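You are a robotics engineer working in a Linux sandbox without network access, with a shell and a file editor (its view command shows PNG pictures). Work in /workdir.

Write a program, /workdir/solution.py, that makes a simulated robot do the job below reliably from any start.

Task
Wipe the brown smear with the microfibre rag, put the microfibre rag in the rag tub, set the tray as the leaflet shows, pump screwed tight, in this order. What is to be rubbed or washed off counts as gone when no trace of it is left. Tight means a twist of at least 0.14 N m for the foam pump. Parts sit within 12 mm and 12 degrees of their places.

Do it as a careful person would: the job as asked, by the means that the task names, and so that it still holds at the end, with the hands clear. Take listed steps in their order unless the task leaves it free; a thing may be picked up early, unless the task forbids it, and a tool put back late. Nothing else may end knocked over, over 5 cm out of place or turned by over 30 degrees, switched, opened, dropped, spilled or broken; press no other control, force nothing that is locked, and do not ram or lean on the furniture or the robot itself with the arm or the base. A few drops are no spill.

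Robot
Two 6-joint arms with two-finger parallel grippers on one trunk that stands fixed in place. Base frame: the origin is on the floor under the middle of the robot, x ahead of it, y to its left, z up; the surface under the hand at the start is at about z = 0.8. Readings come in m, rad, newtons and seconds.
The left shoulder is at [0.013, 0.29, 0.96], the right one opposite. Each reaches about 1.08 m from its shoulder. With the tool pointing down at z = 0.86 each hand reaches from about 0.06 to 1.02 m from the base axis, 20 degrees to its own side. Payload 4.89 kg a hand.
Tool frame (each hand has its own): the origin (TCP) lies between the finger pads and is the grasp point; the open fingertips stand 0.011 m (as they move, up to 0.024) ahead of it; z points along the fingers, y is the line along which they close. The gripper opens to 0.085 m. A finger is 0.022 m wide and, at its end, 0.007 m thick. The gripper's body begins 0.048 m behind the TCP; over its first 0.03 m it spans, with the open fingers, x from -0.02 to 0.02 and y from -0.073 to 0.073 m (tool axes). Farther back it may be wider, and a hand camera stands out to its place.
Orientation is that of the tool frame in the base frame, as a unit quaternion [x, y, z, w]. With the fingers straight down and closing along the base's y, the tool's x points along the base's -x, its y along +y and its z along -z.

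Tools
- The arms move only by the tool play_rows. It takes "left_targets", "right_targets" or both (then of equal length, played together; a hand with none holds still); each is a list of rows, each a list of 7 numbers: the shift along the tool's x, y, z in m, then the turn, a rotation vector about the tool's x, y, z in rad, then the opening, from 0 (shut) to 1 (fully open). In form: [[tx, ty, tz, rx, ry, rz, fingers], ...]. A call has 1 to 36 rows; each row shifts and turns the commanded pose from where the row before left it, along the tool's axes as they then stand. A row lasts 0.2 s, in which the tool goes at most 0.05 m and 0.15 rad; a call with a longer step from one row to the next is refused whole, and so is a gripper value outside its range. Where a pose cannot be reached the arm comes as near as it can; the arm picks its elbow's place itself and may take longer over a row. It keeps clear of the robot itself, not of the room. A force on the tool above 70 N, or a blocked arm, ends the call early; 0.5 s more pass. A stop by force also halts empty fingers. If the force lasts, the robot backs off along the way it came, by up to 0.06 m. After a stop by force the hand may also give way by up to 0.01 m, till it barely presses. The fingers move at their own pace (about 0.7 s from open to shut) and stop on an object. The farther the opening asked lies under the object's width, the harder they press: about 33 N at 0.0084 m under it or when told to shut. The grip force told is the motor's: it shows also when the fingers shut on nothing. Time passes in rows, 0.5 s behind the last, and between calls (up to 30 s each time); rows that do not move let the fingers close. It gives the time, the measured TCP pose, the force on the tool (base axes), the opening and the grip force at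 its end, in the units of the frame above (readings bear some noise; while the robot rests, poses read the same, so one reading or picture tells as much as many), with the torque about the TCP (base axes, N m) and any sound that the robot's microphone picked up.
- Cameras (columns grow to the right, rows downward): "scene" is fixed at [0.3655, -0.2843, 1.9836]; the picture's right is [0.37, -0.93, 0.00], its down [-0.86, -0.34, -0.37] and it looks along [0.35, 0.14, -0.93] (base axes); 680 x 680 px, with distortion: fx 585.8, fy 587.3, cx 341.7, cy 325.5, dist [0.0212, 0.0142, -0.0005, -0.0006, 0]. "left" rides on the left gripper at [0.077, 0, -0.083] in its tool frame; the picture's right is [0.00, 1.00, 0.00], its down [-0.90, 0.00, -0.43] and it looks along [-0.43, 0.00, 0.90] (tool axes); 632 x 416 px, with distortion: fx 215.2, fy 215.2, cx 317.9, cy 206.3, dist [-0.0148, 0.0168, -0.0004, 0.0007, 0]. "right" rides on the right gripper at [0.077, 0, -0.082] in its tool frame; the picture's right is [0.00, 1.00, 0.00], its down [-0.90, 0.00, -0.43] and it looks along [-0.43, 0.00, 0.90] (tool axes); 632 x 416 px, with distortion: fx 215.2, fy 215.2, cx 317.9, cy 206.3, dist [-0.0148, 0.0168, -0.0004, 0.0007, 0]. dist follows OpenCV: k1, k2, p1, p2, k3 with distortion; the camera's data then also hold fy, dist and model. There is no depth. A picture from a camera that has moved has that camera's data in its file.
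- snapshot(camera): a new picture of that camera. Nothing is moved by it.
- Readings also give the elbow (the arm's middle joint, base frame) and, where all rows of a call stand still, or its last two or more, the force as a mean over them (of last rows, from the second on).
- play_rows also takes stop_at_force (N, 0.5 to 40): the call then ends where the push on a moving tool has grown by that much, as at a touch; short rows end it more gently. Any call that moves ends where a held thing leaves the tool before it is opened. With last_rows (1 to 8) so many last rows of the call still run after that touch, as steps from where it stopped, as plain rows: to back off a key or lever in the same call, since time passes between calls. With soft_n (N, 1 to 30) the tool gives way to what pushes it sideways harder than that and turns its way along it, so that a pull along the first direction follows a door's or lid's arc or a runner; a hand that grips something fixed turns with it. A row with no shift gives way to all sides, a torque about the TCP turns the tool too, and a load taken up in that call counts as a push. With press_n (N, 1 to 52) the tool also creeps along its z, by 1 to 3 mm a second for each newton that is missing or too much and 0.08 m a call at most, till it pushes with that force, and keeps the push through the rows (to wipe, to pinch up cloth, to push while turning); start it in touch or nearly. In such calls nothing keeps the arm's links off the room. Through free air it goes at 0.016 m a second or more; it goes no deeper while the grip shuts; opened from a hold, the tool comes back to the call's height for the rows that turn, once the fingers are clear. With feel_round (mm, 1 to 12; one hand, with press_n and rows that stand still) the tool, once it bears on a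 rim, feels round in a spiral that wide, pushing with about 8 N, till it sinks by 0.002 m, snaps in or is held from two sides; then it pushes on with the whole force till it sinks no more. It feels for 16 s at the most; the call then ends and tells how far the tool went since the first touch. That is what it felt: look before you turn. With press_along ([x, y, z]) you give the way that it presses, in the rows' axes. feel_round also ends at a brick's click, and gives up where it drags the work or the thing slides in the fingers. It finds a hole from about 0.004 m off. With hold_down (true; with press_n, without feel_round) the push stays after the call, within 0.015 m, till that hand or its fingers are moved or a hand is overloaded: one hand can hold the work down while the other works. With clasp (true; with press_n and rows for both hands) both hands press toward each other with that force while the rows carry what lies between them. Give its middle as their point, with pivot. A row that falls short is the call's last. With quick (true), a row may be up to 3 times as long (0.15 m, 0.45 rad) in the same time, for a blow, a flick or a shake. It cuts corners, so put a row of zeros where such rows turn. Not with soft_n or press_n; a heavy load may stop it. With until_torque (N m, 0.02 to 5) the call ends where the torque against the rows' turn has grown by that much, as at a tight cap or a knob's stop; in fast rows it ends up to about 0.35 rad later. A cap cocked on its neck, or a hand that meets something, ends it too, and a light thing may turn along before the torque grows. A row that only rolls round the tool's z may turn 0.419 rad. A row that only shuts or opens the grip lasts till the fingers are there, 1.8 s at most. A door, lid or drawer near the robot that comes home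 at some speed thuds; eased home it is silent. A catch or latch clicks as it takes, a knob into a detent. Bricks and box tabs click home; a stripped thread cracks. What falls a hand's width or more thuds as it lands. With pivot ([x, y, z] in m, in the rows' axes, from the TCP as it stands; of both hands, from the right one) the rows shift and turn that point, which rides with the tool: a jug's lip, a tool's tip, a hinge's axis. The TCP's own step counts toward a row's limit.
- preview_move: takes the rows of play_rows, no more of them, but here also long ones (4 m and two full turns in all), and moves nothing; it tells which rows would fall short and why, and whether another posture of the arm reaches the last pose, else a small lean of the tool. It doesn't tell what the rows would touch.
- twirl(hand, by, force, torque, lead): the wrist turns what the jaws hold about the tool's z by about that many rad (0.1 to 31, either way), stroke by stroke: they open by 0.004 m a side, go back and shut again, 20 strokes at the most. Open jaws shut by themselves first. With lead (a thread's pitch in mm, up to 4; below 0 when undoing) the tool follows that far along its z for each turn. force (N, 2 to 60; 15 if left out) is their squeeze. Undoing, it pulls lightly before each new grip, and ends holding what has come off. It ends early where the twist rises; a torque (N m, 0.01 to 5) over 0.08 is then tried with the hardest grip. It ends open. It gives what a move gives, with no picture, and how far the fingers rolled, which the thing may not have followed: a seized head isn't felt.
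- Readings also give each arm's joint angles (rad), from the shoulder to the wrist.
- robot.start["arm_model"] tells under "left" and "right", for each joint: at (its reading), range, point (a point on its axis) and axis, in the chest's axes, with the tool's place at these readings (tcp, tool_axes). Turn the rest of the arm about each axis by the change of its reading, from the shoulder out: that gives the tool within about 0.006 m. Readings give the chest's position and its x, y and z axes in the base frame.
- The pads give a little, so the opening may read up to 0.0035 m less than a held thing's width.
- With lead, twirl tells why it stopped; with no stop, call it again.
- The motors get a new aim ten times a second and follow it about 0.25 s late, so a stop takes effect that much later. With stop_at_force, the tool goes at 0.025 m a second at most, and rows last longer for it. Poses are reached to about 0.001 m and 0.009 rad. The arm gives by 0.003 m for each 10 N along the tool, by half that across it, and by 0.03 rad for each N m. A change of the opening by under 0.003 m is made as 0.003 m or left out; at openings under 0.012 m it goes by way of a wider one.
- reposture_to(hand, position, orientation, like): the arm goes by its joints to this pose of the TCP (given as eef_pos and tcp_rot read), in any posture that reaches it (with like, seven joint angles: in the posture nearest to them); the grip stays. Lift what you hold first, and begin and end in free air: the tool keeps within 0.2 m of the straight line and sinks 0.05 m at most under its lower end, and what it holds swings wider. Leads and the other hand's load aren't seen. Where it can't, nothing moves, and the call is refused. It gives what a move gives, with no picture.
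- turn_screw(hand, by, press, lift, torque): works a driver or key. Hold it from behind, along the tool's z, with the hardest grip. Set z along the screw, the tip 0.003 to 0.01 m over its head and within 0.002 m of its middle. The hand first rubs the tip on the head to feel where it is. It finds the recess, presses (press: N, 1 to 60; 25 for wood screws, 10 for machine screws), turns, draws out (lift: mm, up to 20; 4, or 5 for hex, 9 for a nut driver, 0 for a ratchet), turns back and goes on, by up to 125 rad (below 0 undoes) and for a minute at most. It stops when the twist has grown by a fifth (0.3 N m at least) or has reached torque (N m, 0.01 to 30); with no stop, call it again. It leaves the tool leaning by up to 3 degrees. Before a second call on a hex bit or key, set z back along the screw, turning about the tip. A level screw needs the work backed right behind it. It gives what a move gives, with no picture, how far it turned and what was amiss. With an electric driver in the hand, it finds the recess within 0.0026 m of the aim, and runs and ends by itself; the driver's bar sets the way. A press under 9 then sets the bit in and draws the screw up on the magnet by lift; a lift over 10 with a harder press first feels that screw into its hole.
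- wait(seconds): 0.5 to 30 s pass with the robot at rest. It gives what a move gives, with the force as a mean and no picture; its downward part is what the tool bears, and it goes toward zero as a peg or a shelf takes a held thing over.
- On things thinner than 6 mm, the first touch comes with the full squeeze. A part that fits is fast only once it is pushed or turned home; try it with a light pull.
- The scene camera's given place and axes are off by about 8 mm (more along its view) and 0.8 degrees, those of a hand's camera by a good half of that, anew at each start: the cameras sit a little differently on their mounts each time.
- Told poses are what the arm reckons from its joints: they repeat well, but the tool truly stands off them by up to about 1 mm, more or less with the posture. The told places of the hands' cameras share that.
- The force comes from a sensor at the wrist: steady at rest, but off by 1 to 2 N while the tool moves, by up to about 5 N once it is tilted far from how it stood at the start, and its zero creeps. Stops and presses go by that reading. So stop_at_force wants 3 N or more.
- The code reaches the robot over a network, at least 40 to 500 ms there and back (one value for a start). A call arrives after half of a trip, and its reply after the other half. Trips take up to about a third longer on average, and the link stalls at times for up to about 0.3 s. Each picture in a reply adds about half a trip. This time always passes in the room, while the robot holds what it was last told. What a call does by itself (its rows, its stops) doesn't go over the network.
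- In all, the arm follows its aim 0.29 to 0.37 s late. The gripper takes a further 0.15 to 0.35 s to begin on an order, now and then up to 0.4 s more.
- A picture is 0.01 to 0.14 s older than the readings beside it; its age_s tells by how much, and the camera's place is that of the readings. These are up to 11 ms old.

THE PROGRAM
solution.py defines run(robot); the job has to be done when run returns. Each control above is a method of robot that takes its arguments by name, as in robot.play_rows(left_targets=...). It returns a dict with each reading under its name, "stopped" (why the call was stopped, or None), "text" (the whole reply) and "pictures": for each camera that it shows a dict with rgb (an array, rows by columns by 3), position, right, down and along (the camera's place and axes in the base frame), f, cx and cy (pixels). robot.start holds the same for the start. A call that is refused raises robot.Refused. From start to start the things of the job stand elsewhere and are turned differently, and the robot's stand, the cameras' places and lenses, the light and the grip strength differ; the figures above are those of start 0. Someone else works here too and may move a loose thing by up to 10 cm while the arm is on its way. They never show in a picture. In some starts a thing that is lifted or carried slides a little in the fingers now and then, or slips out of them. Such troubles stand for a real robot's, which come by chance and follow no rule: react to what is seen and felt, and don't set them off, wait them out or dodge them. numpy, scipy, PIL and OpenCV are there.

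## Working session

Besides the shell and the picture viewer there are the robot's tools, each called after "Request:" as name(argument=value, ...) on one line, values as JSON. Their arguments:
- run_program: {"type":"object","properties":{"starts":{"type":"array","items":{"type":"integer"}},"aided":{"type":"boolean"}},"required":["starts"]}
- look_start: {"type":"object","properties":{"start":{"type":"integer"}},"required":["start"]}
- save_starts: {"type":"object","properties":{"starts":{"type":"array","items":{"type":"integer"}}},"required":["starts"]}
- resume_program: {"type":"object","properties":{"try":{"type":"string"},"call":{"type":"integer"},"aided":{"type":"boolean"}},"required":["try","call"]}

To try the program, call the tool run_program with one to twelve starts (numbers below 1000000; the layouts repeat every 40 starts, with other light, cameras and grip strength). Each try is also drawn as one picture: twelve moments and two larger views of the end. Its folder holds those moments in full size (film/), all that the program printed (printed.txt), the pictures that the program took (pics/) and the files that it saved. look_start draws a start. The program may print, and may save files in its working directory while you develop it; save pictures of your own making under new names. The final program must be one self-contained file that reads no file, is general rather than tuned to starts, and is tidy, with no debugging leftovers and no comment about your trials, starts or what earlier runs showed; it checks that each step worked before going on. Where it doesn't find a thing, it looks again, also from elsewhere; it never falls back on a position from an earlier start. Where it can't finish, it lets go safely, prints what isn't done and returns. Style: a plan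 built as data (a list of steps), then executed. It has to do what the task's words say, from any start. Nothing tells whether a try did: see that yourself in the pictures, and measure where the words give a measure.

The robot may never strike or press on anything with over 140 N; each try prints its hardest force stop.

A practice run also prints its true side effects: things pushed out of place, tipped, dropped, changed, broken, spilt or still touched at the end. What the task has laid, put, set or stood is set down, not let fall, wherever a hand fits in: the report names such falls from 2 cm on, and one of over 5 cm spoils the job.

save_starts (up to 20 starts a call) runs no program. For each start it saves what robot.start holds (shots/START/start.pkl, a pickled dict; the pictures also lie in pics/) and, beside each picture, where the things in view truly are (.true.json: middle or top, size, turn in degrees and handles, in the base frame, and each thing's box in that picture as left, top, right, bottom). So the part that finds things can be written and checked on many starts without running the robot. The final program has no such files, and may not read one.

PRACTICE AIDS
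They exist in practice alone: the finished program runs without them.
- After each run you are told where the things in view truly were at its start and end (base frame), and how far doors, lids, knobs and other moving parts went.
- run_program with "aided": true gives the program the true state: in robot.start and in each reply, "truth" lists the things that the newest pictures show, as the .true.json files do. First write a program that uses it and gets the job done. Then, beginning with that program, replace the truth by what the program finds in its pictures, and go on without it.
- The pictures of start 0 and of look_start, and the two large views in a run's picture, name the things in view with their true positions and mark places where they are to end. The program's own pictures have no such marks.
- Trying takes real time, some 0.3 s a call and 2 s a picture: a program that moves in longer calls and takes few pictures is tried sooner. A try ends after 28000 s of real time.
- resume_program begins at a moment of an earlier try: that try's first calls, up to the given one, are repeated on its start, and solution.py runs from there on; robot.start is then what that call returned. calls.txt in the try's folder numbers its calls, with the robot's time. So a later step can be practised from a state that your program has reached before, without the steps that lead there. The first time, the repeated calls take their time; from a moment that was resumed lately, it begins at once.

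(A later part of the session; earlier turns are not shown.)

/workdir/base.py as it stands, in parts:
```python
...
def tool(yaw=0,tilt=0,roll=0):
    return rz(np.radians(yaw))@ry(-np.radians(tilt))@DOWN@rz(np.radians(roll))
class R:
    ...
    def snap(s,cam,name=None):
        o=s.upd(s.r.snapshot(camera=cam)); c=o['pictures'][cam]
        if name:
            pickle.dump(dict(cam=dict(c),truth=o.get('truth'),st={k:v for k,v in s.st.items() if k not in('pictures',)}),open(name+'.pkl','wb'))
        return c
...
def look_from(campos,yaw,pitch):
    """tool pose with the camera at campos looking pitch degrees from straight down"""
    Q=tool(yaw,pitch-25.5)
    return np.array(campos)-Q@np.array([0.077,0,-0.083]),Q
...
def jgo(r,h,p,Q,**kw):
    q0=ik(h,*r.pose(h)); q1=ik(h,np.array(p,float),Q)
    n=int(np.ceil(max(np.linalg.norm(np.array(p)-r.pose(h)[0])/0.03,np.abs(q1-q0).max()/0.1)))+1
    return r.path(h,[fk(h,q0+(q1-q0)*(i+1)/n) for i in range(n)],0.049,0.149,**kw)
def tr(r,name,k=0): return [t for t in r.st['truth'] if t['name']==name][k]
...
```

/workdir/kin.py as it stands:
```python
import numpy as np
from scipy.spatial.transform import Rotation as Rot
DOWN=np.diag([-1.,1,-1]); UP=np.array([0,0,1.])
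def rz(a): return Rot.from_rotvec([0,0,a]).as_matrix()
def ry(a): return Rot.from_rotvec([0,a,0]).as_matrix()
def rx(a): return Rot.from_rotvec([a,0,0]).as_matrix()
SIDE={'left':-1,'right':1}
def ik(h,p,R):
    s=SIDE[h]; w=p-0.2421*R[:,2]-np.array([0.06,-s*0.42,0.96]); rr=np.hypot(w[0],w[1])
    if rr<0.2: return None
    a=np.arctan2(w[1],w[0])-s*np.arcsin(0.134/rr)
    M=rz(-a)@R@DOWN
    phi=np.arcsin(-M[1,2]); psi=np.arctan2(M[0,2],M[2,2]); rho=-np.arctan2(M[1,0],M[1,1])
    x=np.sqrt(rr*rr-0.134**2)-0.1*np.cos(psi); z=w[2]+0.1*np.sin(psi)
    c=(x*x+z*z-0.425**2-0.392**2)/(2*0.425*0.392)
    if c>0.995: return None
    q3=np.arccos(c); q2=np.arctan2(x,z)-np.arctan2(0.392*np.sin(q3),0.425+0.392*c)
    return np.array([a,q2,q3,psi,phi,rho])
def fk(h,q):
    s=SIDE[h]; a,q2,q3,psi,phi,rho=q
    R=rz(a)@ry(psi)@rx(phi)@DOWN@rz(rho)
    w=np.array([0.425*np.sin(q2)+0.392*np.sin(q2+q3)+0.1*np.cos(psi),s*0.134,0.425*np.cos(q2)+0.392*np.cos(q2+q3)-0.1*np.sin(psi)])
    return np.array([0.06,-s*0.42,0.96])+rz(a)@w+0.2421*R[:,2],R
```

View /workdir/v/a.png

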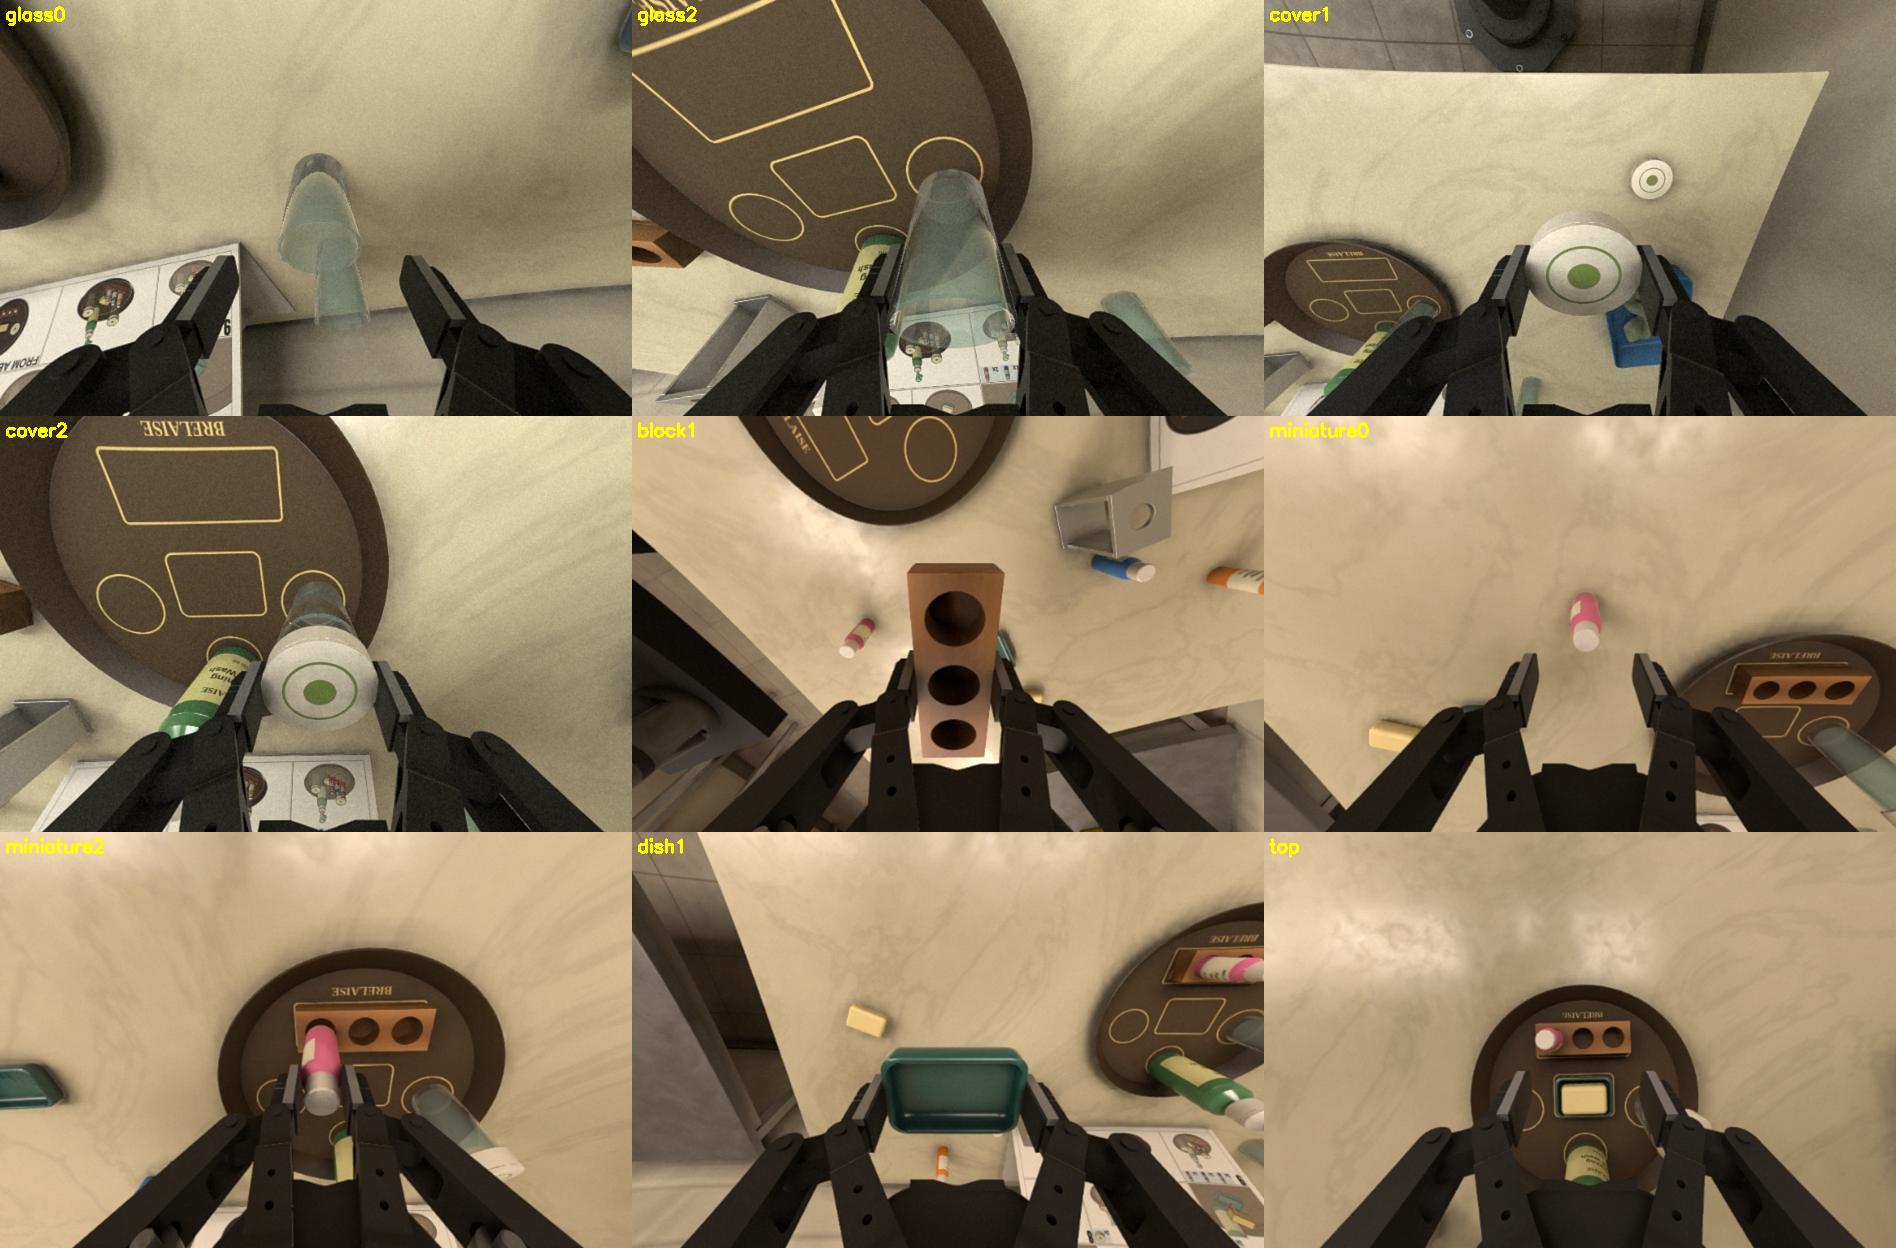

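```bash
cd /workdir
cat base.py > solution.py; cat >> solution.py <<'E'
def run(robot):
    r=R(robot); t0=time.time(); L='left'; H='right'
    tray=np.array(tr(r,'guest tray')['centre'])
    def aim(yaw,pitch,d):
        Q=tool(yaw,pitch-25.5); v=Q@np.array([-0.43,0,0.9])+0.3*Q@np.array([0.9,0,0.43]); v/=np.linalg.norm(v)
        return look_from(tray-d*v,yaw,pitch)
    jgo(r,L,*look_from([0.42,0.25,1.22],0,18)); r.snap(L,'L0')
    for i,v in enumerate([look_from([0.45,-0.45,1.22],0,18),look_from([0.70,-0.58,1.2],0,40),look_from([0.68,-0.22,1.2],-10,38),aim(-70,25,0.32),aim(80,35,0.32)]):
        jgo(r,H,*v); r.snap(H,f'R{i}')
    jgo(r,H,[0.45,-0.5,1.15],tool())
    for i,v in enumerate([look_from([0.68,0.27,1.2],5,40),look_from([0.66,0.02,1.2],10,38),aim(70,25,0.32),aim(-80,35,0.32)]):
        jgo(r,L,*v); r.snap(L,f'L{i+1}')
    print(round(time.time()-t0),round(t0)%100000)
E
```

```text
(no output)
```

Request:
run_program(starts=[0,2,3,5,12,17,21,22,27,29,32,39], aided=true)

```text
start 0: the program ran to its end; ended at 42 s after 21 calls; force stops 0; side effects: none; picture: runs/013_start0/film.png
truly, at the start (base frame, m): microfibre rag middle [0.696, -0.151, 0.807], its own corners [[0.589, -0.116, 0.805], [0.586, -0.128, 0.808], [0.782, -0.091, 0.807], [0.786, -0.089, 0.805]], 53% lying open; brown smear middle [0.678, 0.135, 0.8], turned -90.0 degrees; tub top [0.733, 0.368, 0.804], turned -75.0 degrees; guest tray middle [0.7, -0.151, 0.812], turned -89.0 degrees; foam wash bottle middle [0.959, -0.454, 0.862], turned -127.0 degrees; miniature block middle [0.699, -0.393, 0.812], turned -114.0 degrees; body lotion miniature middle [1.042, -0.546, 0.841], turned -170.0 degrees; mouth rinse miniature middle [0.891, -0.455, 0.841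], turned 96.0 degrees; face gel miniature middle [0.521, -0.405, 0.841], turned 45.0 degrees; tooth glass middle [0.884, 0.131, 0.843], turned -58.0 degrees; glass cover middle [0.793, 0.135, 0.808], turned -66.0 degrees; tooth glass middle [0.99, 0.126, 0.843], turned 9.0 degrees; glass cover middle [0.687, 0.145, 0.808], turned -147.0 degrees; china dish middle [0.696, -0.541, 0.808], turned 92.0 degrees; guest soap middle [0.724, -0.677, 0.811], turned 68.0 degrees; foam pump middle [0.802, -0.525, 0.811], turned -30.0 degrees
truly, at the end (base frame, m): microfibre rag middle [0.696, -0.151, 0.807], its own corners [[0.589, -0.116, 0.805], [0.586, -0.128, 0.808], [0.782, -0.091, 0.807], [0.786, -0.089, 0.805]], 53% lying open; brown smear middle [0.678, 0.135, 0.8], turned -90.0 degrees; guest tray middle [0.7, -0.151, 0.812], turned -89.0 degrees; foam wash bottle middle [0.959, -0.454, 0.862], turned -127.0 degrees; miniature block middle [0.699, -0.393, 0.812], turned -114.0 degrees; body lotion miniature middle [1.042, -0.546, 0.841], turned -170.0 degrees; mouth rinse miniature middle [0.891, -0.455, 0.841], turned 96.0 degrees; face gel miniature middle [0.521, -0.405, 0.841], turned 45.0 degrees; tooth glass middle [0.884, 0.131, 0.843], turned -58.0 degrees; glass cover middle [0.793, 0.135, 0.808], turned -66.0 degrees; tooth glass middle [0.99, 0.126, 0.843], turned 9.0 degrees; glass cover middle [0.687, 0.145, 0.808], turned -147.0 degrees; china dish middle [0.696, -0.541, 0.808], turned 92.0 degrees; guest soap middle [0.724, -0.677, 0.811], turned 68.0 degrees; foam pump middle [0.802, -0.525, 0.811], turned -30.0 degrees; pump stand middle [0.873, -0.385, 0.851], turned -90.0 degrees
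51 96677

start 2: the program ran to its end; ended at 45 s after 21 calls; force stops 0; side effects: none; picture: runs/013_start2/film.png
truly, at the start (base frame, m): microfibre rag middle [0.609, -0.137, 0.807], its own corners [[0.506, -0.094, 0.805], [0.502, -0.106, 0.808], [0.7, -0.083, 0.807], [0.704, -0.082, 0.805]], 54% lying open; brown smear middle [0.628, 0.185, 0.8], turned -90.0 degrees; tub top [0.65, 0.436, 0.804], turned -58.0 degrees; guest tray middle [0.613, -0.137, 0.812], turned -93.0 degrees; foam wash bottle middle [0.828, -0.518, 0.862], turned -109.0 degrees; miniature block middle [0.529, -0.404, 0.812], turned 138.0 degrees; body lotion miniature middle [0.679, -0.619, 0.841], turned 40.0 degrees; mouth rinse miniature middle [0.897, -0.574, 0.841], turned -127.0 degrees; face gel miniature middle [0.446, -0.502, 0.841], turned -28.0 degrees; tooth glass middle [0.863, 0.17, 0.843], turned -21.0 degrees; glass cover middle [0.642, 0.154, 0.808], turned 104.0 degrees; tooth glass middle [0.847, 0.282, 0.843], turned -173.0 degrees; glass cover middle [0.7, 0.243, 0.808], turned -5.0 degrees; china dish middle [0.74, -0.493, 0.808], turned 93.0 degrees; guest soap middle [0.888, -0.422, 0.811], turned -54.0 degrees; foam pump middle [0.758, -0.493, 0.819], turned -25.0 degrees
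truly, at the end (base frame, m): microfibre rag middle [0.609, -0.137, 0.807], its own corners [[0.506, -0.094, 0.805], [0.502, -0.106, 0.808], [0.7, -0.083, 0.807], [0.704, -0.082, 0.805]], 54% lying open; brown smear middle [0.628, 0.185, 0.8], turned -90.0 degrees; guest tray middle [0.613, -0.137, 0.812], turned -93.0 degrees; foam wash bottle middle [0.828, -0.518, 0.862], turned -109.0 degrees; miniature block middle [0.529, -0.404, 0.812], turned 138.0 degrees; body lotion miniature middle [0.679, -0.619, 0.841], turned 40.0 degrees; mouth rinse miniature middle [0.897, -0.574, 0.841], turned -127.0 degrees; face gel miniature middle [0.446, -0.502, 0.841], turned -28.0 degrees; tooth glass middle [0.863, 0.17, 0.843], turned -21.0 degrees; glass cover middle [0.642, 0.154, 0.808], turned 104.0 degrees; tooth glass middle [0.847, 0.282, 0.843], turned -173.0 degrees; glass cover middle [0.7, 0.243, 0.808], turned -5.0 degrees; china dish middle [0.74, -0.493, 0.808], turned 93.0 degrees; guest soap middle [0.888, -0.422, 0.811], turned -54.0 degrees; foam pump middle [0.758, -0.493, 0.819], turned -25.0 degrees; pump stand middle [0.776, -0.361, 0.851], turned -106.0 degrees
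82 96577

start 3: the program ran to its end; ended at 48 s after 21 calls; force stops 0; side effects: none; picture: runs/013_start3/film.png
truly, at the start (base frame, m): microfibre rag middle [0.631, 0.087, 0.807], its own corners [[0.536, 0.146, 0.805], [0.53, 0.135, 0.808], [0.729, 0.125, 0.807], [0.733, 0.126, 0.805]], 53% lying open; brown smear middle [0.678, 0.285, 0.8], turned -90.0 degrees; tub top [0.724, 0.477, 0.804], turned -89.0 degrees; guest tray middle [0.635, 0.086, 0.812], turned -102.0 degrees; foam wash bottle middle [0.7, -0.457, 0.862], turned -80.0 degrees; miniature block middle [0.614, -0.232, 0.812], turned 7.0 degrees; body lotion miniature middle [0.774, -0.169, 0.841], turned 100.0 degrees; mouth rinse miniature middle [0.684, -0.368, 0.841], turned -101.0 degrees; face gel miniature middle [0.967, -0.333, 0.841], turned -12.0 degrees; tooth glass middle [1.037, 0.301, 0.843], turned 113.0 degrees; glass cover middle [0.813, 0.324, 0.808], turned 8.0 degrees; tooth glass middle [0.909, 0.321, 0.843], turned -77.0 degrees; glass cover middle [0.878, 0.129, 0.808], turned -83.0 degrees; china dish middle [0.468, -0.346, 0.808], turned 116.0 degrees; guest soap middle [0.9, -0.443, 0.811], turned -115.0 degrees; foam pump middle [0.799, -0.322, 0.817], turned 176.0 degrees
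truly, at the end (base frame, m): microfibre rag middle [0.631, 0.087, 0.807], its own corners [[0.536, 0.146, 0.805], [0.53, 0.135, 0.808], [0.729, 0.125, 0.807], [0.733, 0.126, 0.805]], 53% lying open; brown smear middle [0.678, 0.285, 0.8], turned -90.0 degrees; tub top [0.724, 0.477, 0.804], turned -89.0 degrees; guest tray middle [0.635, 0.086, 0.812], turned -102.0 degrees; foam wash bottle middle [0.7, -0.457, 0.862], turned -80.0 degrees; miniature block middle [0.614, -0.232, 0.812], turned 7.0 degrees; body lotion miniature middle [0.774, -0.169, 0.841], turned 100.0 degrees; mouth rinse miniature middle [0.684, -0.368, 0.841], turned -101.0 degrees; face gel miniature middle [0.967, -0.333, 0.841], turned -12.0 degrees; tooth glass middle [1.037, 0.301, 0.843], turned 113.0 degrees; glass cover middle [0.813, 0.324, 0.808], turned 8.0 degrees; tooth glass middle [0.909, 0.321, 0.843], turned -77.0 degrees; glass cover middle [0.878, 0.129, 0.808], turned -83.0 degrees; china dish middle [0.468, -0.346, 0.808], turned 116.0 degrees; guest soap middle [0.9, -0.443, 0.811], turned -115.0 degrees; foam pump middle [0.799, -0.322, 0.817], turned 176.0 degrees
77 96601

start 5: the program ran to its end; ended at 47 s after 21 calls; force stops 0; side effects: none; picture: runs/013_start5/film.png
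truly, at the start (base frame, m): microfibre rag middle [0.552, -0.109, 0.807], its own corners [[0.445, -0.075, 0.805], [0.442, -0.088, 0.808], [0.637, -0.047, 0.807], [0.641, -0.045, 0.805]], 53% lying open; brown smear middle [0.578, 0.185, 0.8], turned -90.0 degrees; tub top [0.742, 0.39, 0.804], turned -98.0 degrees; guest tray middle [0.556, -0.109, 0.812], turned -88.0 degrees; foam wash bottle middle [0.926, -0.409, 0.862], turned 95.0 degrees; miniature block middle [0.479, -0.411, 0.812], turned -97.0 degrees; body lotion miniature middle [0.645, -0.505, 0.841], turned -68.0 degrees; mouth rinse miniature middle [0.756, -0.447, 0.841], turned -99.0 degrees; face gel miniature middle [0.759, -0.544, 0.841], turned 140.0 degrees; tooth glass middle [0.794, 0.123, 0.843], turned -15.0 degrees; glass cover middle [0.559, 0.149, 0.808], turned -16.0 degrees; tooth glass middle [0.858, 0.229, 0.843], turned -53.0 degrees; glass cover middle [0.677, 0.138, 0.808], turned 136.0 degrees; china dish middle [0.608, -0.335, 0.808], turned 137.0 degrees; guest soap middle [0.912, -0.54, 0.811], turned -58.0 degrees; foam pump middle [0.631, -0.564, 0.811], turned -91.0 degrees
truly, at the end (base frame, m): microfibre rag middle [0.552, -0.109, 0.807], its own corners [[0.445, -0.075, 0.805], [0.442, -0.088, 0.808], [0.637, -0.047, 0.807], [0.641, -0.045, 0.805]], 53% lying open; brown smear middle [0.578, 0.185, 0.8], turned -90.0 degrees; guest tray middle [0.556, -0.109, 0.812], turned -88.0 degrees; foam wash bottle middle [0.926, -0.409, 0.862], turned 95.0 degrees; miniature block middle [0.479, -0.411, 0.812], turned -97.0 degrees; body lotion miniature middle [0.645, -0.505, 0.841], turned -68.0 degrees; mouth rinse miniature middle [0.756, -0.447, 0.841], turned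 -99.0 degrees; face gel miniature middle [0.759, -0.544, 0.841], turned 140.0 degrees; tooth glass middle [0.794, 0.123, 0.843], turned -15.0 degrees; glass cover middle [0.559, 0.149, 0.808], turned -16.0 degrees; tooth glass middle [0.858, 0.229, 0.843], turned -53.0 degrees; glass cover middle [0.677, 0.138, 0.808], turned 136.0 degrees; china dish middle [0.608, -0.335, 0.808], turned 137.0 degrees; guest soap middle [0.912, -0.54, 0.811], turned -58.0 degrees; foam pump middle [0.631, -0.564, 0.811], turned -91.0 degrees; pump stand middle [0.773, -0.335, 0.851], turned -90.0 degrees
73 96594

start 12: the program ran to its end; ended at 44 s after 21 calls; force stops 0; side effects: none; picture: runs/013_start12/film.png
truly, at the start (base frame, m): microfibre rag middle [0.632, -0.044, 0.807], its own corners [[0.528, -0.004, 0.805], [0.524, -0.016, 0.808], [0.721, 0.012, 0.807], [0.726, 0.014, 0.805]], 53% lying open; brown smear middle [0.578, 0.235, 0.8], turned -90.0 degrees; tub top [0.61, 0.461, 0.804], turned -119.0 degrees; guest tray middle [0.636, -0.044, 0.812], turned -91.0 degrees; foam wash bottle middle [0.65, -0.387, 0.862], turned -172.0 degrees; miniature block middle [0.453, -0.318, 0.812], turned 78.0 degrees; body lotion miniature middle [0.957, -0.354, 0.841], turned -127.0 degrees; mouth rinse miniature middle [0.862, -0.436, 0.841], turned -89.0 degrees; face gel miniature middle [0.388, -0.451, 0.841], turned 54.0 degrees; tooth glass middle [0.701, 0.214, 0.843], turned -3.0 degrees; glass cover middle [0.583, 0.203, 0.808], turned -132.0 degrees; tooth glass middle [0.896, 0.255, 0.843], turned 163.0 degrees; glass cover middle [0.81, 0.307, 0.808], turned -69.0 degrees; china dish middle [0.648, -0.526, 0.808], turned -118.0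 degrees; guest soap middle [0.614, -0.264, 0.811], turned -148.0 degrees; foam pump middle [0.792, -0.252, 0.893], turned 27.0 degrees
truly, at the end (base frame, m): microfibre rag middle [0.632, -0.044, 0.807], its own corners [[0.528, -0.004, 0.805], [0.524, -0.016, 0.808], [0.721, 0.012, 0.807], [0.726, 0.014, 0.805]], 53% lying open; brown smear middle [0.578, 0.235, 0.8], turned -90.0 degrees; guest tray middle [0.636, -0.044, 0.812], turned -91.0 degrees; foam wash bottle middle [0.65, -0.387, 0.862], turned -172.0 degrees; miniature block middle [0.453, -0.318, 0.812], turned 78.0 degrees; body lotion miniature middle [0.957, -0.354, 0.841], turned -127.0 degrees; mouth rinse miniature middle [0.862, -0.436, 0.841], turned -89.0 degrees; face gel miniature middle [0.388, -0.451, 0.841], turned 54.0 degrees; tooth glass middle [0.701, 0.214, 0.843], turned -3.0 degrees; glass cover middle [0.583, 0.203, 0.808], turned -132.0 degrees; tooth glass middle [0.896, 0.255, 0.843], turned 163.0 degrees; glass cover middle [0.81, 0.307, 0.808], turned -69.0 degrees; china dish middle [0.648, -0.526, 0.808], turned -118.0 degrees; guest soap middle [0.614, -0.264, 0.811], turned -148.0 degrees; foam pump middle [0.792, -0.252, 0.893], turned 27.0 degrees; pump stand middle [0.769, -0.284, 0.851], turned -93.0 degrees
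111 96504

start 17: the program ran to its end; ended at 42 s after 21 calls; force stops 0; side effects: none; picture: runs/013_start17/film.png
truly, at the start (base frame, m): microfibre rag middle [0.613, -0.152, 0.807], its own corners [[0.51, -0.106, 0.805], [0.506, -0.118, 0.808], [0.704, -0.101, 0.807], [0.709, -0.099, 0.805]], 53% lying open; brown smear middle [0.578, 0.135, 0.8], turned -90.0 degrees; tub top [0.74, 0.361, 0.804], turned -56.0 degrees; guest tray middle [0.616, -0.152, 0.812], turned -94.0 degrees; foam wash bottle middle [0.739, -0.483, 0.862], turned -147.0 degrees; miniature block middle [0.648, -0.574, 0.812], turned -169.0 degrees; body lotion miniature middle [0.828, -0.411, 0.841], turned 74.0 degrees; mouth rinse miniature middle [0.585, -0.42, 0.841], turned -165.0 degrees; face gel miniature middle [0.413, -0.486, 0.841], turned 73.0 degrees; tooth glass middle [0.823, 0.192, 0.843], turned -89.0 degrees; glass cover middle [0.615, 0.123, 0.808], turned -83.0 degrees; tooth glass middle [0.876, 0.101, 0.843], turned -92.0 degrees; glass cover middle [0.755, 0.098, 0.808], turned 57.0 degrees; china dish middle [0.489, -0.47, 0.808], turned -62.0 degrees; guest soap middle [0.85, -0.557, 0.811], turned -144.0 degrees; foam pump middle [0.694, -0.367, 0.83], turned 81.0 degrees
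truly, at the end (base frame, m): microfibre rag middle [0.613, -0.152, 0.807], its own corners [[0.51, -0.106, 0.805], [0.506, -0.118, 0.808], [0.704, -0.101, 0.807], [0.709, -0.099, 0.805]], 53% lying open; brown smear middle [0.578, 0.135, 0.8], turned -90.0 degrees; tub top [0.74, 0.361, 0.804], turned -56.0 degrees; guest tray middle [0.616, -0.152, 0.812], turned -94.0 degrees; foam wash bottle middle [0.739, -0.483, 0.862], turned -147.0 degrees; miniature block middle [0.648, -0.574, 0.812], turned -169.0 degrees; body lotion miniature middle [0.828, -0.411, 0.841], turned 74.0 degrees; mouth rinse miniature middle [0.585, -0.42, 0.841], turned -165.0 degrees; face gel miniature middle [0.413, -0.486, 0.841], turned 73.0 degrees; tooth glass middle [0.823, 0.192, 0.843], turned -89.0 degrees; glass cover middle [0.615, 0.123, 0.808], turned -83.0 degrees; tooth glass middle [0.876, 0.101, 0.843], turned -92.0 degrees; glass cover middle [0.755, 0.098, 0.808], turned 57.0 degrees; china dish middle [0.489, -0.47, 0.808], turned -62.0 degrees; guest soap middle [0.85, -0.557, 0.811], turned -144.0 degrees; foam pump middle [0.694, -0.367, 0.83], turned 81.0 degrees
46 96696

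start 21: the program ran to its end; ended at 44 s after 21 calls; force stops 0; side effects: none; picture: runs/013_start21/film.png
truly, at the start (base frame, m): microfibre rag middle [0.659, -0.11, 0.807], its own corners [[0.553, -0.074, 0.805], [0.55, -0.087, 0.808], [0.745, -0.051, 0.807], [0.75, -0.049, 0.805]], 53% lying open; brown smear middle [0.578, 0.185, 0.8], turned -90.0 degrees; tub top [0.552, 0.368, 0.804], turned -124.0 degrees; guest tray middle [0.663, -0.11, 0.812], turned -89.0 degrees; foam wash bottle middle [0.789, -0.526, 0.862], turned -12.0 degrees; miniature block middle [0.59, -0.418, 0.812], turned -62.0 degrees; body lotion miniature middle [0.674, -0.305, 0.841], turned -48.0 degrees; mouth rinse miniature middle [0.682, -0.396, 0.841], turned -161.0 degrees; face gel miniature middle [0.562, -0.318, 0.841], turned 178.0 degrees; tooth glass middle [0.729, 0.117, 0.843], turned -40.0 degrees; glass cover middle [0.852, 0.166, 0.808], turned -73.0 degrees; tooth glass middle [0.765, 0.259, 0.843], turned 57.0 degrees; glass cover middle [0.539, 0.141, 0.808], turned -137.0 degrees; china dish middle [0.568, -0.58, 0.808], turned 161.0 degrees; guest soap middle [0.371, -0.436, 0.811], turned -176.0 degrees; foam pump middle [0.807, -0.329, 0.819], turned 135.0 degrees
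truly, at the end (base frame, m): microfibre rag middle [0.659, -0.11, 0.807], its own corners [[0.553, -0.074, 0.805], [0.55, -0.087, 0.808], [0.745, -0.051, 0.807], [0.75, -0.049, 0.805]], 53% lying open; brown smear middle [0.578, 0.185, 0.8], turned -90.0 degrees; guest tray middle [0.663, -0.11, 0.812], turned -89.0 degrees; foam wash bottle middle [0.789, -0.526, 0.862], turned -12.0 degrees; miniature block middle [0.59, -0.418, 0.812], turned -62.0 degrees; body lotion miniature middle [0.674, -0.305, 0.841], turned -48.0 degrees; mouth rinse miniature middle [0.682, -0.396, 0.841], turned -161.0 degrees; face gel miniature middle [0.562, -0.318, 0.841], turned 178.0 degrees; tooth glass middle [0.729, 0.117, 0.843], turned -40.0 degrees; glass cover middle [0.852, 0.166, 0.808], turned -73.0 degrees; tooth glass middle [0.765, 0.259, 0.843], turned 57.0 degrees; glass cover middle [0.539, 0.141, 0.808], turned -137.0 degrees; china dish middle [0.568, -0.58, 0.808], turned 161.0 degrees; guest soap middle [0.371, -0.436, 0.811], turned -176.0 degrees; foam pump middle [0.807, -0.329, 0.819], turned 135.0 degrees; tray leaflet middle [0.952, -0.119, 0.933], turned -90.0 degrees
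45 96748

start 22: the program ran to its end; ended at 46 s after 21 calls; force stops 0; side effects: none; picture: runs/013_start22/film.png
truly, at the start (base frame, m): microfibre rag middle [0.699, -0.033, 0.807], its own corners [[0.59, -0.006, 0.805], [0.588, -0.019, 0.808], [0.78, 0.035, 0.807], [0.784, 0.037, 0.805]], 53% lying open; brown smear middle [0.678, 0.235, 0.8], turned -90.0 degrees; tub top [0.655, 0.451, 0.804], turned -78.0 degrees; guest tray middle [0.703, -0.032, 0.812], turned -84.0 degrees; foam wash bottle middle [0.838, -0.454, 0.862], turned -27.0 degrees; miniature block middle [0.437, -0.219, 0.812], turned -49.0 degrees; body lotion miniature middle [0.747, -0.405, 0.841], turned -20.0 degrees; mouth rinse miniature middle [0.777, -0.543, 0.841], turned 10.0 degrees; face gel miniature middle [0.603, -0.256, 0.841], turned -36.0 degrees; tooth glass middle [0.832, 0.27, 0.843], turned -125.0 degrees; glass cover middle [0.653, 0.212, 0.808], turned -17.0 degrees; tooth glass middle [0.652, 0.299, 0.843], turned -62.0 degrees; glass cover middle [0.914, 0.267, 0.808], turned 180.0 degrees; china dish middle [1.01, -0.427, 0.808], turned 96.0 degrees; guest soap middle [0.561, -0.371, 0.811], turned -143.0 degrees; foam pump middle [0.81, -0.318, 0.835], turned 46.0 degrees
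truly, at the end (base frame, m): microfibre rag middle [0.699, -0.033, 0.807], its own corners [[0.59, -0.006, 0.805], [0.588, -0.019, 0.808], [0.78, 0.035, 0.807], [0.784, 0.037, 0.805]], 53% lying open; brown smear middle [0.678, 0.235, 0.8], turned -90.0 degrees; tub top [0.655, 0.451, 0.804], turned -78.0 degrees; guest tray middle [0.703, -0.032, 0.812], turned -84.0 degrees; foam wash bottle middle [0.838, -0.454, 0.862], turned -27.0 degrees; miniature block middle [0.437, -0.219, 0.812], turned -49.0 degrees; body lotion miniature middle [0.747, -0.405, 0.841], turned -20.0 degrees; mouth rinse miniature middle [0.777, -0.543, 0.841], turned 10.0 degrees; face gel miniature middle [0.603, -0.256, 0.841], turned -36.0 degrees; tooth glass middle [0.832, 0.27, 0.843], turned -125.0 degrees; glass cover middle [0.653, 0.212, 0.808], turned -17.0 degrees; tooth glass middle [0.652, 0.299, 0.843], turned -62.0 degrees; glass cover middle [0.914, 0.267, 0.808], turned 180.0 degrees; china dish middle [1.01, -0.427, 0.808], turned 96.0 degrees; guest soap middle [0.561, -0.371, 0.811], turned -143.0 degrees; foam pump middle [0.81, -0.318, 0.835], turned 46.0 degrees
47 96709

start 27: the program ran to its end; ended at 44 s after 21 calls; force stops 0; side effects: none; picture: runs/013_start27/film.png
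truly, at the start (base frame, m): microfibre rag middle [0.531, -0.206, 0.807], its own corners [[0.425, -0.171, 0.805], [0.422, -0.183, 0.808], [0.617, -0.146, 0.807], [0.622, -0.144, 0.805]], 53% lying open; brown smear middle [0.578, 0.085, 0.8], turned -90.0 degrees; tub top [0.716, 0.306, 0.804], turned -73.0 degrees; guest tray middle [0.535, -0.206, 0.812], turned -89.0 degrees; foam wash bottle middle [0.412, -0.551, 0.862], turned -42.0 degrees; miniature block middle [0.4, -0.437, 0.812], turned -20.0 degrees; body lotion miniature middle [0.58, -0.461, 0.841], turned -46.0 degrees; mouth rinse miniature middle [0.707, -0.532, 0.841], turned 53.0 degrees; face gel miniature middle [0.608, -0.512, 0.841], turned -90.0 degrees; tooth glass middle [0.752, -0.008, 0.843], turned 55.0 degrees; glass cover middle [0.624, 0.015, 0.808], turned -59.0 degrees; tooth glass middle [0.83, 0.102, 0.843], turned 39.0 degrees; glass cover middle [0.533, 0.102, 0.808], turned -86.0 degrees; china dish middle [0.659, -0.611, 0.808], turned -149.0 degrees; guest soap middle [0.854, -0.612, 0.811], turned 133.0 degrees; foam pump middle [0.797, -0.387, 0.826], turned 0.0 degrees
truly, at the end (base frame, m): microfibre rag middle [0.531, -0.206, 0.807], its own corners [[0.425, -0.171, 0.805], [0.422, -0.183, 0.808], [0.617, -0.146, 0.807], [0.622, -0.144, 0.805]], 53% lying open; brown smear middle [0.578, 0.085, 0.8], turned -90.0 degrees; guest tray middle [0.535, -0.206, 0.812], turned -89.0 degrees; foam wash bottle middle [0.412, -0.551, 0.862], turned -42.0 degrees; miniature block middle [0.4, -0.437, 0.812], turned -20.0 degrees; body lotion miniature middle [0.58, -0.461, 0.841], turned -46.0 degrees; mouth rinse miniature middle [0.707, -0.532, 0.841], turned 53.0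 degrees; face gel miniature middle [0.608, -0.512, 0.841], turned -90.0 degrees; tooth glass middle [0.752, -0.008, 0.843], turned 55.0 degrees; glass cover middle [0.624, 0.015, 0.808], turned -59.0 degrees; tooth glass middle [0.83, 0.102, 0.843], turned 39.0 degrees; glass cover middle [0.533, 0.102, 0.808], turned -86.0 degrees; china dish middle [0.659, -0.611, 0.808], turned -149.0 degrees; guest soap middle [0.854, -0.612, 0.811], turned 133.0 degrees; foam pump middle [0.797, -0.387, 0.826], turned 0.0 degrees; pump stand middle [0.773, -0.435, 0.851], turned -90.0 degrees
47 96754

start 29: the program ran to its end; ended at 42 s after 21 calls; force stops 0; side effects: none; picture: runs/013_start29/film.png
truly, at the start (base frame, m): microfibre rag middle [0.712, -0.067, 0.807], its own corners [[0.607, -0.026, 0.805], [0.604, -0.038, 0.808], [0.801, -0.012, 0.807], [0.806, -0.01, 0.805]], 53% lying open; brown smear middle [0.628, 0.185, 0.8], turned -90.0 degrees; tub top [0.626, 0.303, 0.804], turned -83.0 degrees; guest tray middle [0.716, -0.068, 0.812], turned -92.0 degrees; foam wash bottle middle [0.814, -0.414, 0.862], turned 77.0 degrees; miniature block middle [0.474, -0.325, 0.812], turned -50.0 degrees; body lotion miniature middle [0.654, -0.495, 0.841], turned 95.0 degrees; mouth rinse miniature middle [1.005, -0.434, 0.841], turned -179.0 degrees; face gel miniature middle [0.591, -0.36, 0.841], turned -135.0 degrees; tooth glass middle [0.942, 0.176, 0.843], turned 122.0 degrees; glass cover middle [0.595, 0.152, 0.808], turned 171.0 degrees; tooth glass middle [0.842, 0.213, 0.843], turned -93.0 degrees; glass cover middle [0.692, 0.159, 0.808], turned 20.0 degrees; china dish middle [0.565, -0.575, 0.808], turned 95.0 degrees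; guest soap middle [0.782, -0.586, 0.811], turned 46.0 degrees; foam pump middle [0.907, -0.519, 0.811], turned 167.0 degrees
truly, at the end (base frame, m): microfibre rag middle [0.712, -0.067, 0.807], its own corners [[0.607, -0.026, 0.805], [0.604, -0.038, 0.808], [0.801, -0.012, 0.807], [0.806, -0.01, 0.805]], 53% lying open; brown smear middle [0.628, 0.185, 0.8], turned -90.0 degrees; tub top [0.626, 0.303, 0.804], turned -83.0 degrees; guest tray middle [0.716, -0.068, 0.812], turned -92.0 degrees; foam wash bottle middle [0.814, -0.414, 0.862], turned 77.0 degrees; miniature block middle [0.474, -0.325, 0.812], turned -50.0 degrees; body lotion miniature middle [0.654, -0.495, 0.841], turned 95.0 degrees; mouth rinse miniature middle [1.005, -0.434, 0.841], turned -179.0 degrees; face gel miniature middle [0.591, -0.36, 0.841], turned -135.0 degrees; tooth glass middle [0.942, 0.176, 0.843], turned 122.0 degrees; glass cover middle [0.595, 0.152, 0.808], turned 171.0 degrees; tooth glass middle [0.842, 0.213, 0.843], turned -93.0 degrees; glass cover middle [0.692, 0.159, 0.808], turned 20.0 degrees; china dish middle [0.565, -0.575, 0.808], turned 95.0 degrees; guest soap middle [0.782, -0.586, 0.811], turned 46.0 degrees; foam pump middle [0.907, -0.519, 0.811], turned 167.0 degrees
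42 96751

start 32: the program ran to its end; ended at 47 s after 21 calls; force stops 0; side effects: none; picture: runs/013_start32/film.png
truly, at the start (base frame, m): microfibre rag middle [0.779, -0.037, 0.807], its own corners [[0.672, -0.003, 0.805], [0.669, -0.016, 0.808], [0.864, 0.024, 0.807], [0.868, 0.026, 0.805]], 53% lying open; brown smear middle [0.728, 0.235, 0.8], turned -90.0 degrees; tub top [0.761, 0.469, 0.804], turned -57.0 degrees; guest tray middle [0.783, -0.037, 0.812], turned -88.0 degrees; foam wash bottle middle [0.791, -0.355, 0.862], turned 15.0 degrees; miniature block middle [0.855, -0.431, 0.812], turned -3.0 degrees; body lotion miniature middle [0.661, -0.259, 0.841], turned -4.0 degrees; mouth rinse miniature middle [1.007, -0.462, 0.841], turned 20.0 degrees; face gel miniature middle [0.602, -0.296, 0.841], turned -45.0 degrees; tooth glass middle [0.71, 0.212, 0.843], turned 71.0 degrees; glass cover middle [0.83, 0.237, 0.808], turned 100.0 degrees; tooth glass middle [0.923, 0.301, 0.843], turned -90.0 degrees; glass cover middle [1.013, 0.295, 0.808], turned -167.0 degrees; china dish middle [0.675, -0.523, 0.808], turned -115.0 degrees; guest soap middle [0.997, -0.351, 0.811], turned -3.0 degrees; foam pump middle [0.869, -0.328, 0.817], turned 37.0 degrees
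truly, at the end (base frame, m): microfibre rag middle [0.779, -0.037, 0.807], its own corners [[0.672, -0.003, 0.805], [0.669, -0.016, 0.808], [0.864, 0.024, 0.807], [0.868, 0.026, 0.805]], 53% lying open; brown smear middle [0.728, 0.235, 0.8], turned -90.0 degrees; tub top [0.761, 0.469, 0.804], turned -57.0 degrees; guest tray middle [0.783, -0.037, 0.812], turned -88.0 degrees; foam wash bottle middle [0.791, -0.355, 0.862], turned 15.0 degrees; miniature block middle [0.855, -0.431, 0.812], turned -3.0 degrees; body lotion miniature middle [0.661, -0.259, 0.841], turned -4.0 degrees; mouth rinse miniature middle [1.007, -0.462, 0.841], turned 20.0 degrees; face gel miniature middle [0.602, -0.296, 0.841], turned -45.0 degrees; tooth glass middle [0.71, 0.212, 0.843], turned 71.0 degrees; glass cover middle [0.83, 0.237, 0.808], turned 100.0 degrees; tooth glass middle [0.923, 0.301, 0.843], turned -90.0 degrees; glass cover middle [1.013, 0.295, 0.808], turned -167.0 degrees; china dish middle [0.675, -0.523, 0.808], turned -115.0 degrees; guest soap middle [0.997, -0.351, 0.811], turned -3.0 degrees; foam pump middle [0.869, -0.328, 0.817], turned 37.0 degrees
49 96687

start 39: the program ran to its end; ended at 42 s after 21 calls; force stops 0; side effects: none; picture: runs/013_start39/film.png
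truly, at the start (base frame, m): microfibre rag middle [0.721, -0.097, 0.807], its own corners [[0.616, -0.056, 0.805], [0.613, -0.068, 0.808], [0.81, -0.04, 0.807], [0.814, -0.039, 0.805]], 53% lying open; brown smear middle [0.678, 0.185, 0.8], turned -90.0 degrees; tub top [0.877, 0.381, 0.804], turned -86.0 degrees; guest tray middle [0.725, -0.097, 0.812], turned -91.0 degrees; foam wash bottle middle [0.824, -0.463, 0.862], turned 101.0 degrees; miniature block middle [0.695, -0.324, 0.812], turned -143.0 degrees; body lotion miniature middle [0.805, -0.632, 0.841], turned 148.0 degrees; mouth rinse miniature middle [0.989, -0.405, 0.841], turned -24.0 degrees; face gel miniature middle [0.501, -0.337, 0.841], turned -30.0 degrees; tooth glass middle [0.887, 0.232, 0.843], turned 173.0 degrees; glass cover middle [0.622, 0.142, 0.808], turned -108.0 degrees; tooth glass middle [0.82, 0.109, 0.843], turned 174.0 degrees; glass cover middle [0.77, 0.226, 0.808], turned -104.0 degrees; china dish middle [0.71, -0.443, 0.808], turned -97.0 degrees; guest soap middle [0.989, -0.537, 0.811], turned -163.0 degrees; foam pump middle [0.724, -0.349, 0.826], turned 125.0 degrees
truly, at the end (base frame, m): microfibre rag middle [0.721, -0.097, 0.807], its own corners [[0.616, -0.056, 0.805], [0.613, -0.068, 0.808], [0.81, -0.04, 0.807], [0.814, -0.039, 0.805]], 53% lying open; brown smear middle [0.678, 0.185, 0.8], turned -90.0 degrees; guest tray middle [0.725, -0.097, 0.812], turned -91.0 degrees; foam wash bottle middle [0.824, -0.463, 0.862], turned 101.0 degrees; miniature block middle [0.694, -0.324, 0.812], turned -143.0 degrees; body lotion miniature middle [0.805, -0.632, 0.841], turned 148.0 degrees; mouth rinse miniature middle [0.989, -0.405, 0.841],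 turned -24.0 degrees; face gel miniature middle [0.501, -0.337, 0.841], turned -30.0 degrees; tooth glass middle [0.887, 0.232, 0.843], turned 173.0 degrees; glass cover middle [0.622, 0.142, 0.808], turned -108.0 degrees; tooth glass middle [0.82, 0.109, 0.843], turned 174.0 degrees; glass cover middle [0.77, 0.226, 0.808], turned -104.0 degrees; china dish middle [0.71, -0.443, 0.808], turned -97.0 degrees; guest soap middle [0.989, -0.537, 0.811], turned -163.0 degrees; foam pump middle [0.722, -0.346, 0.826], turned 124.0 degrees; tray leaflet middle [1.041, -0.119, 0.933], turned -93.0 degrees
48 96751
```

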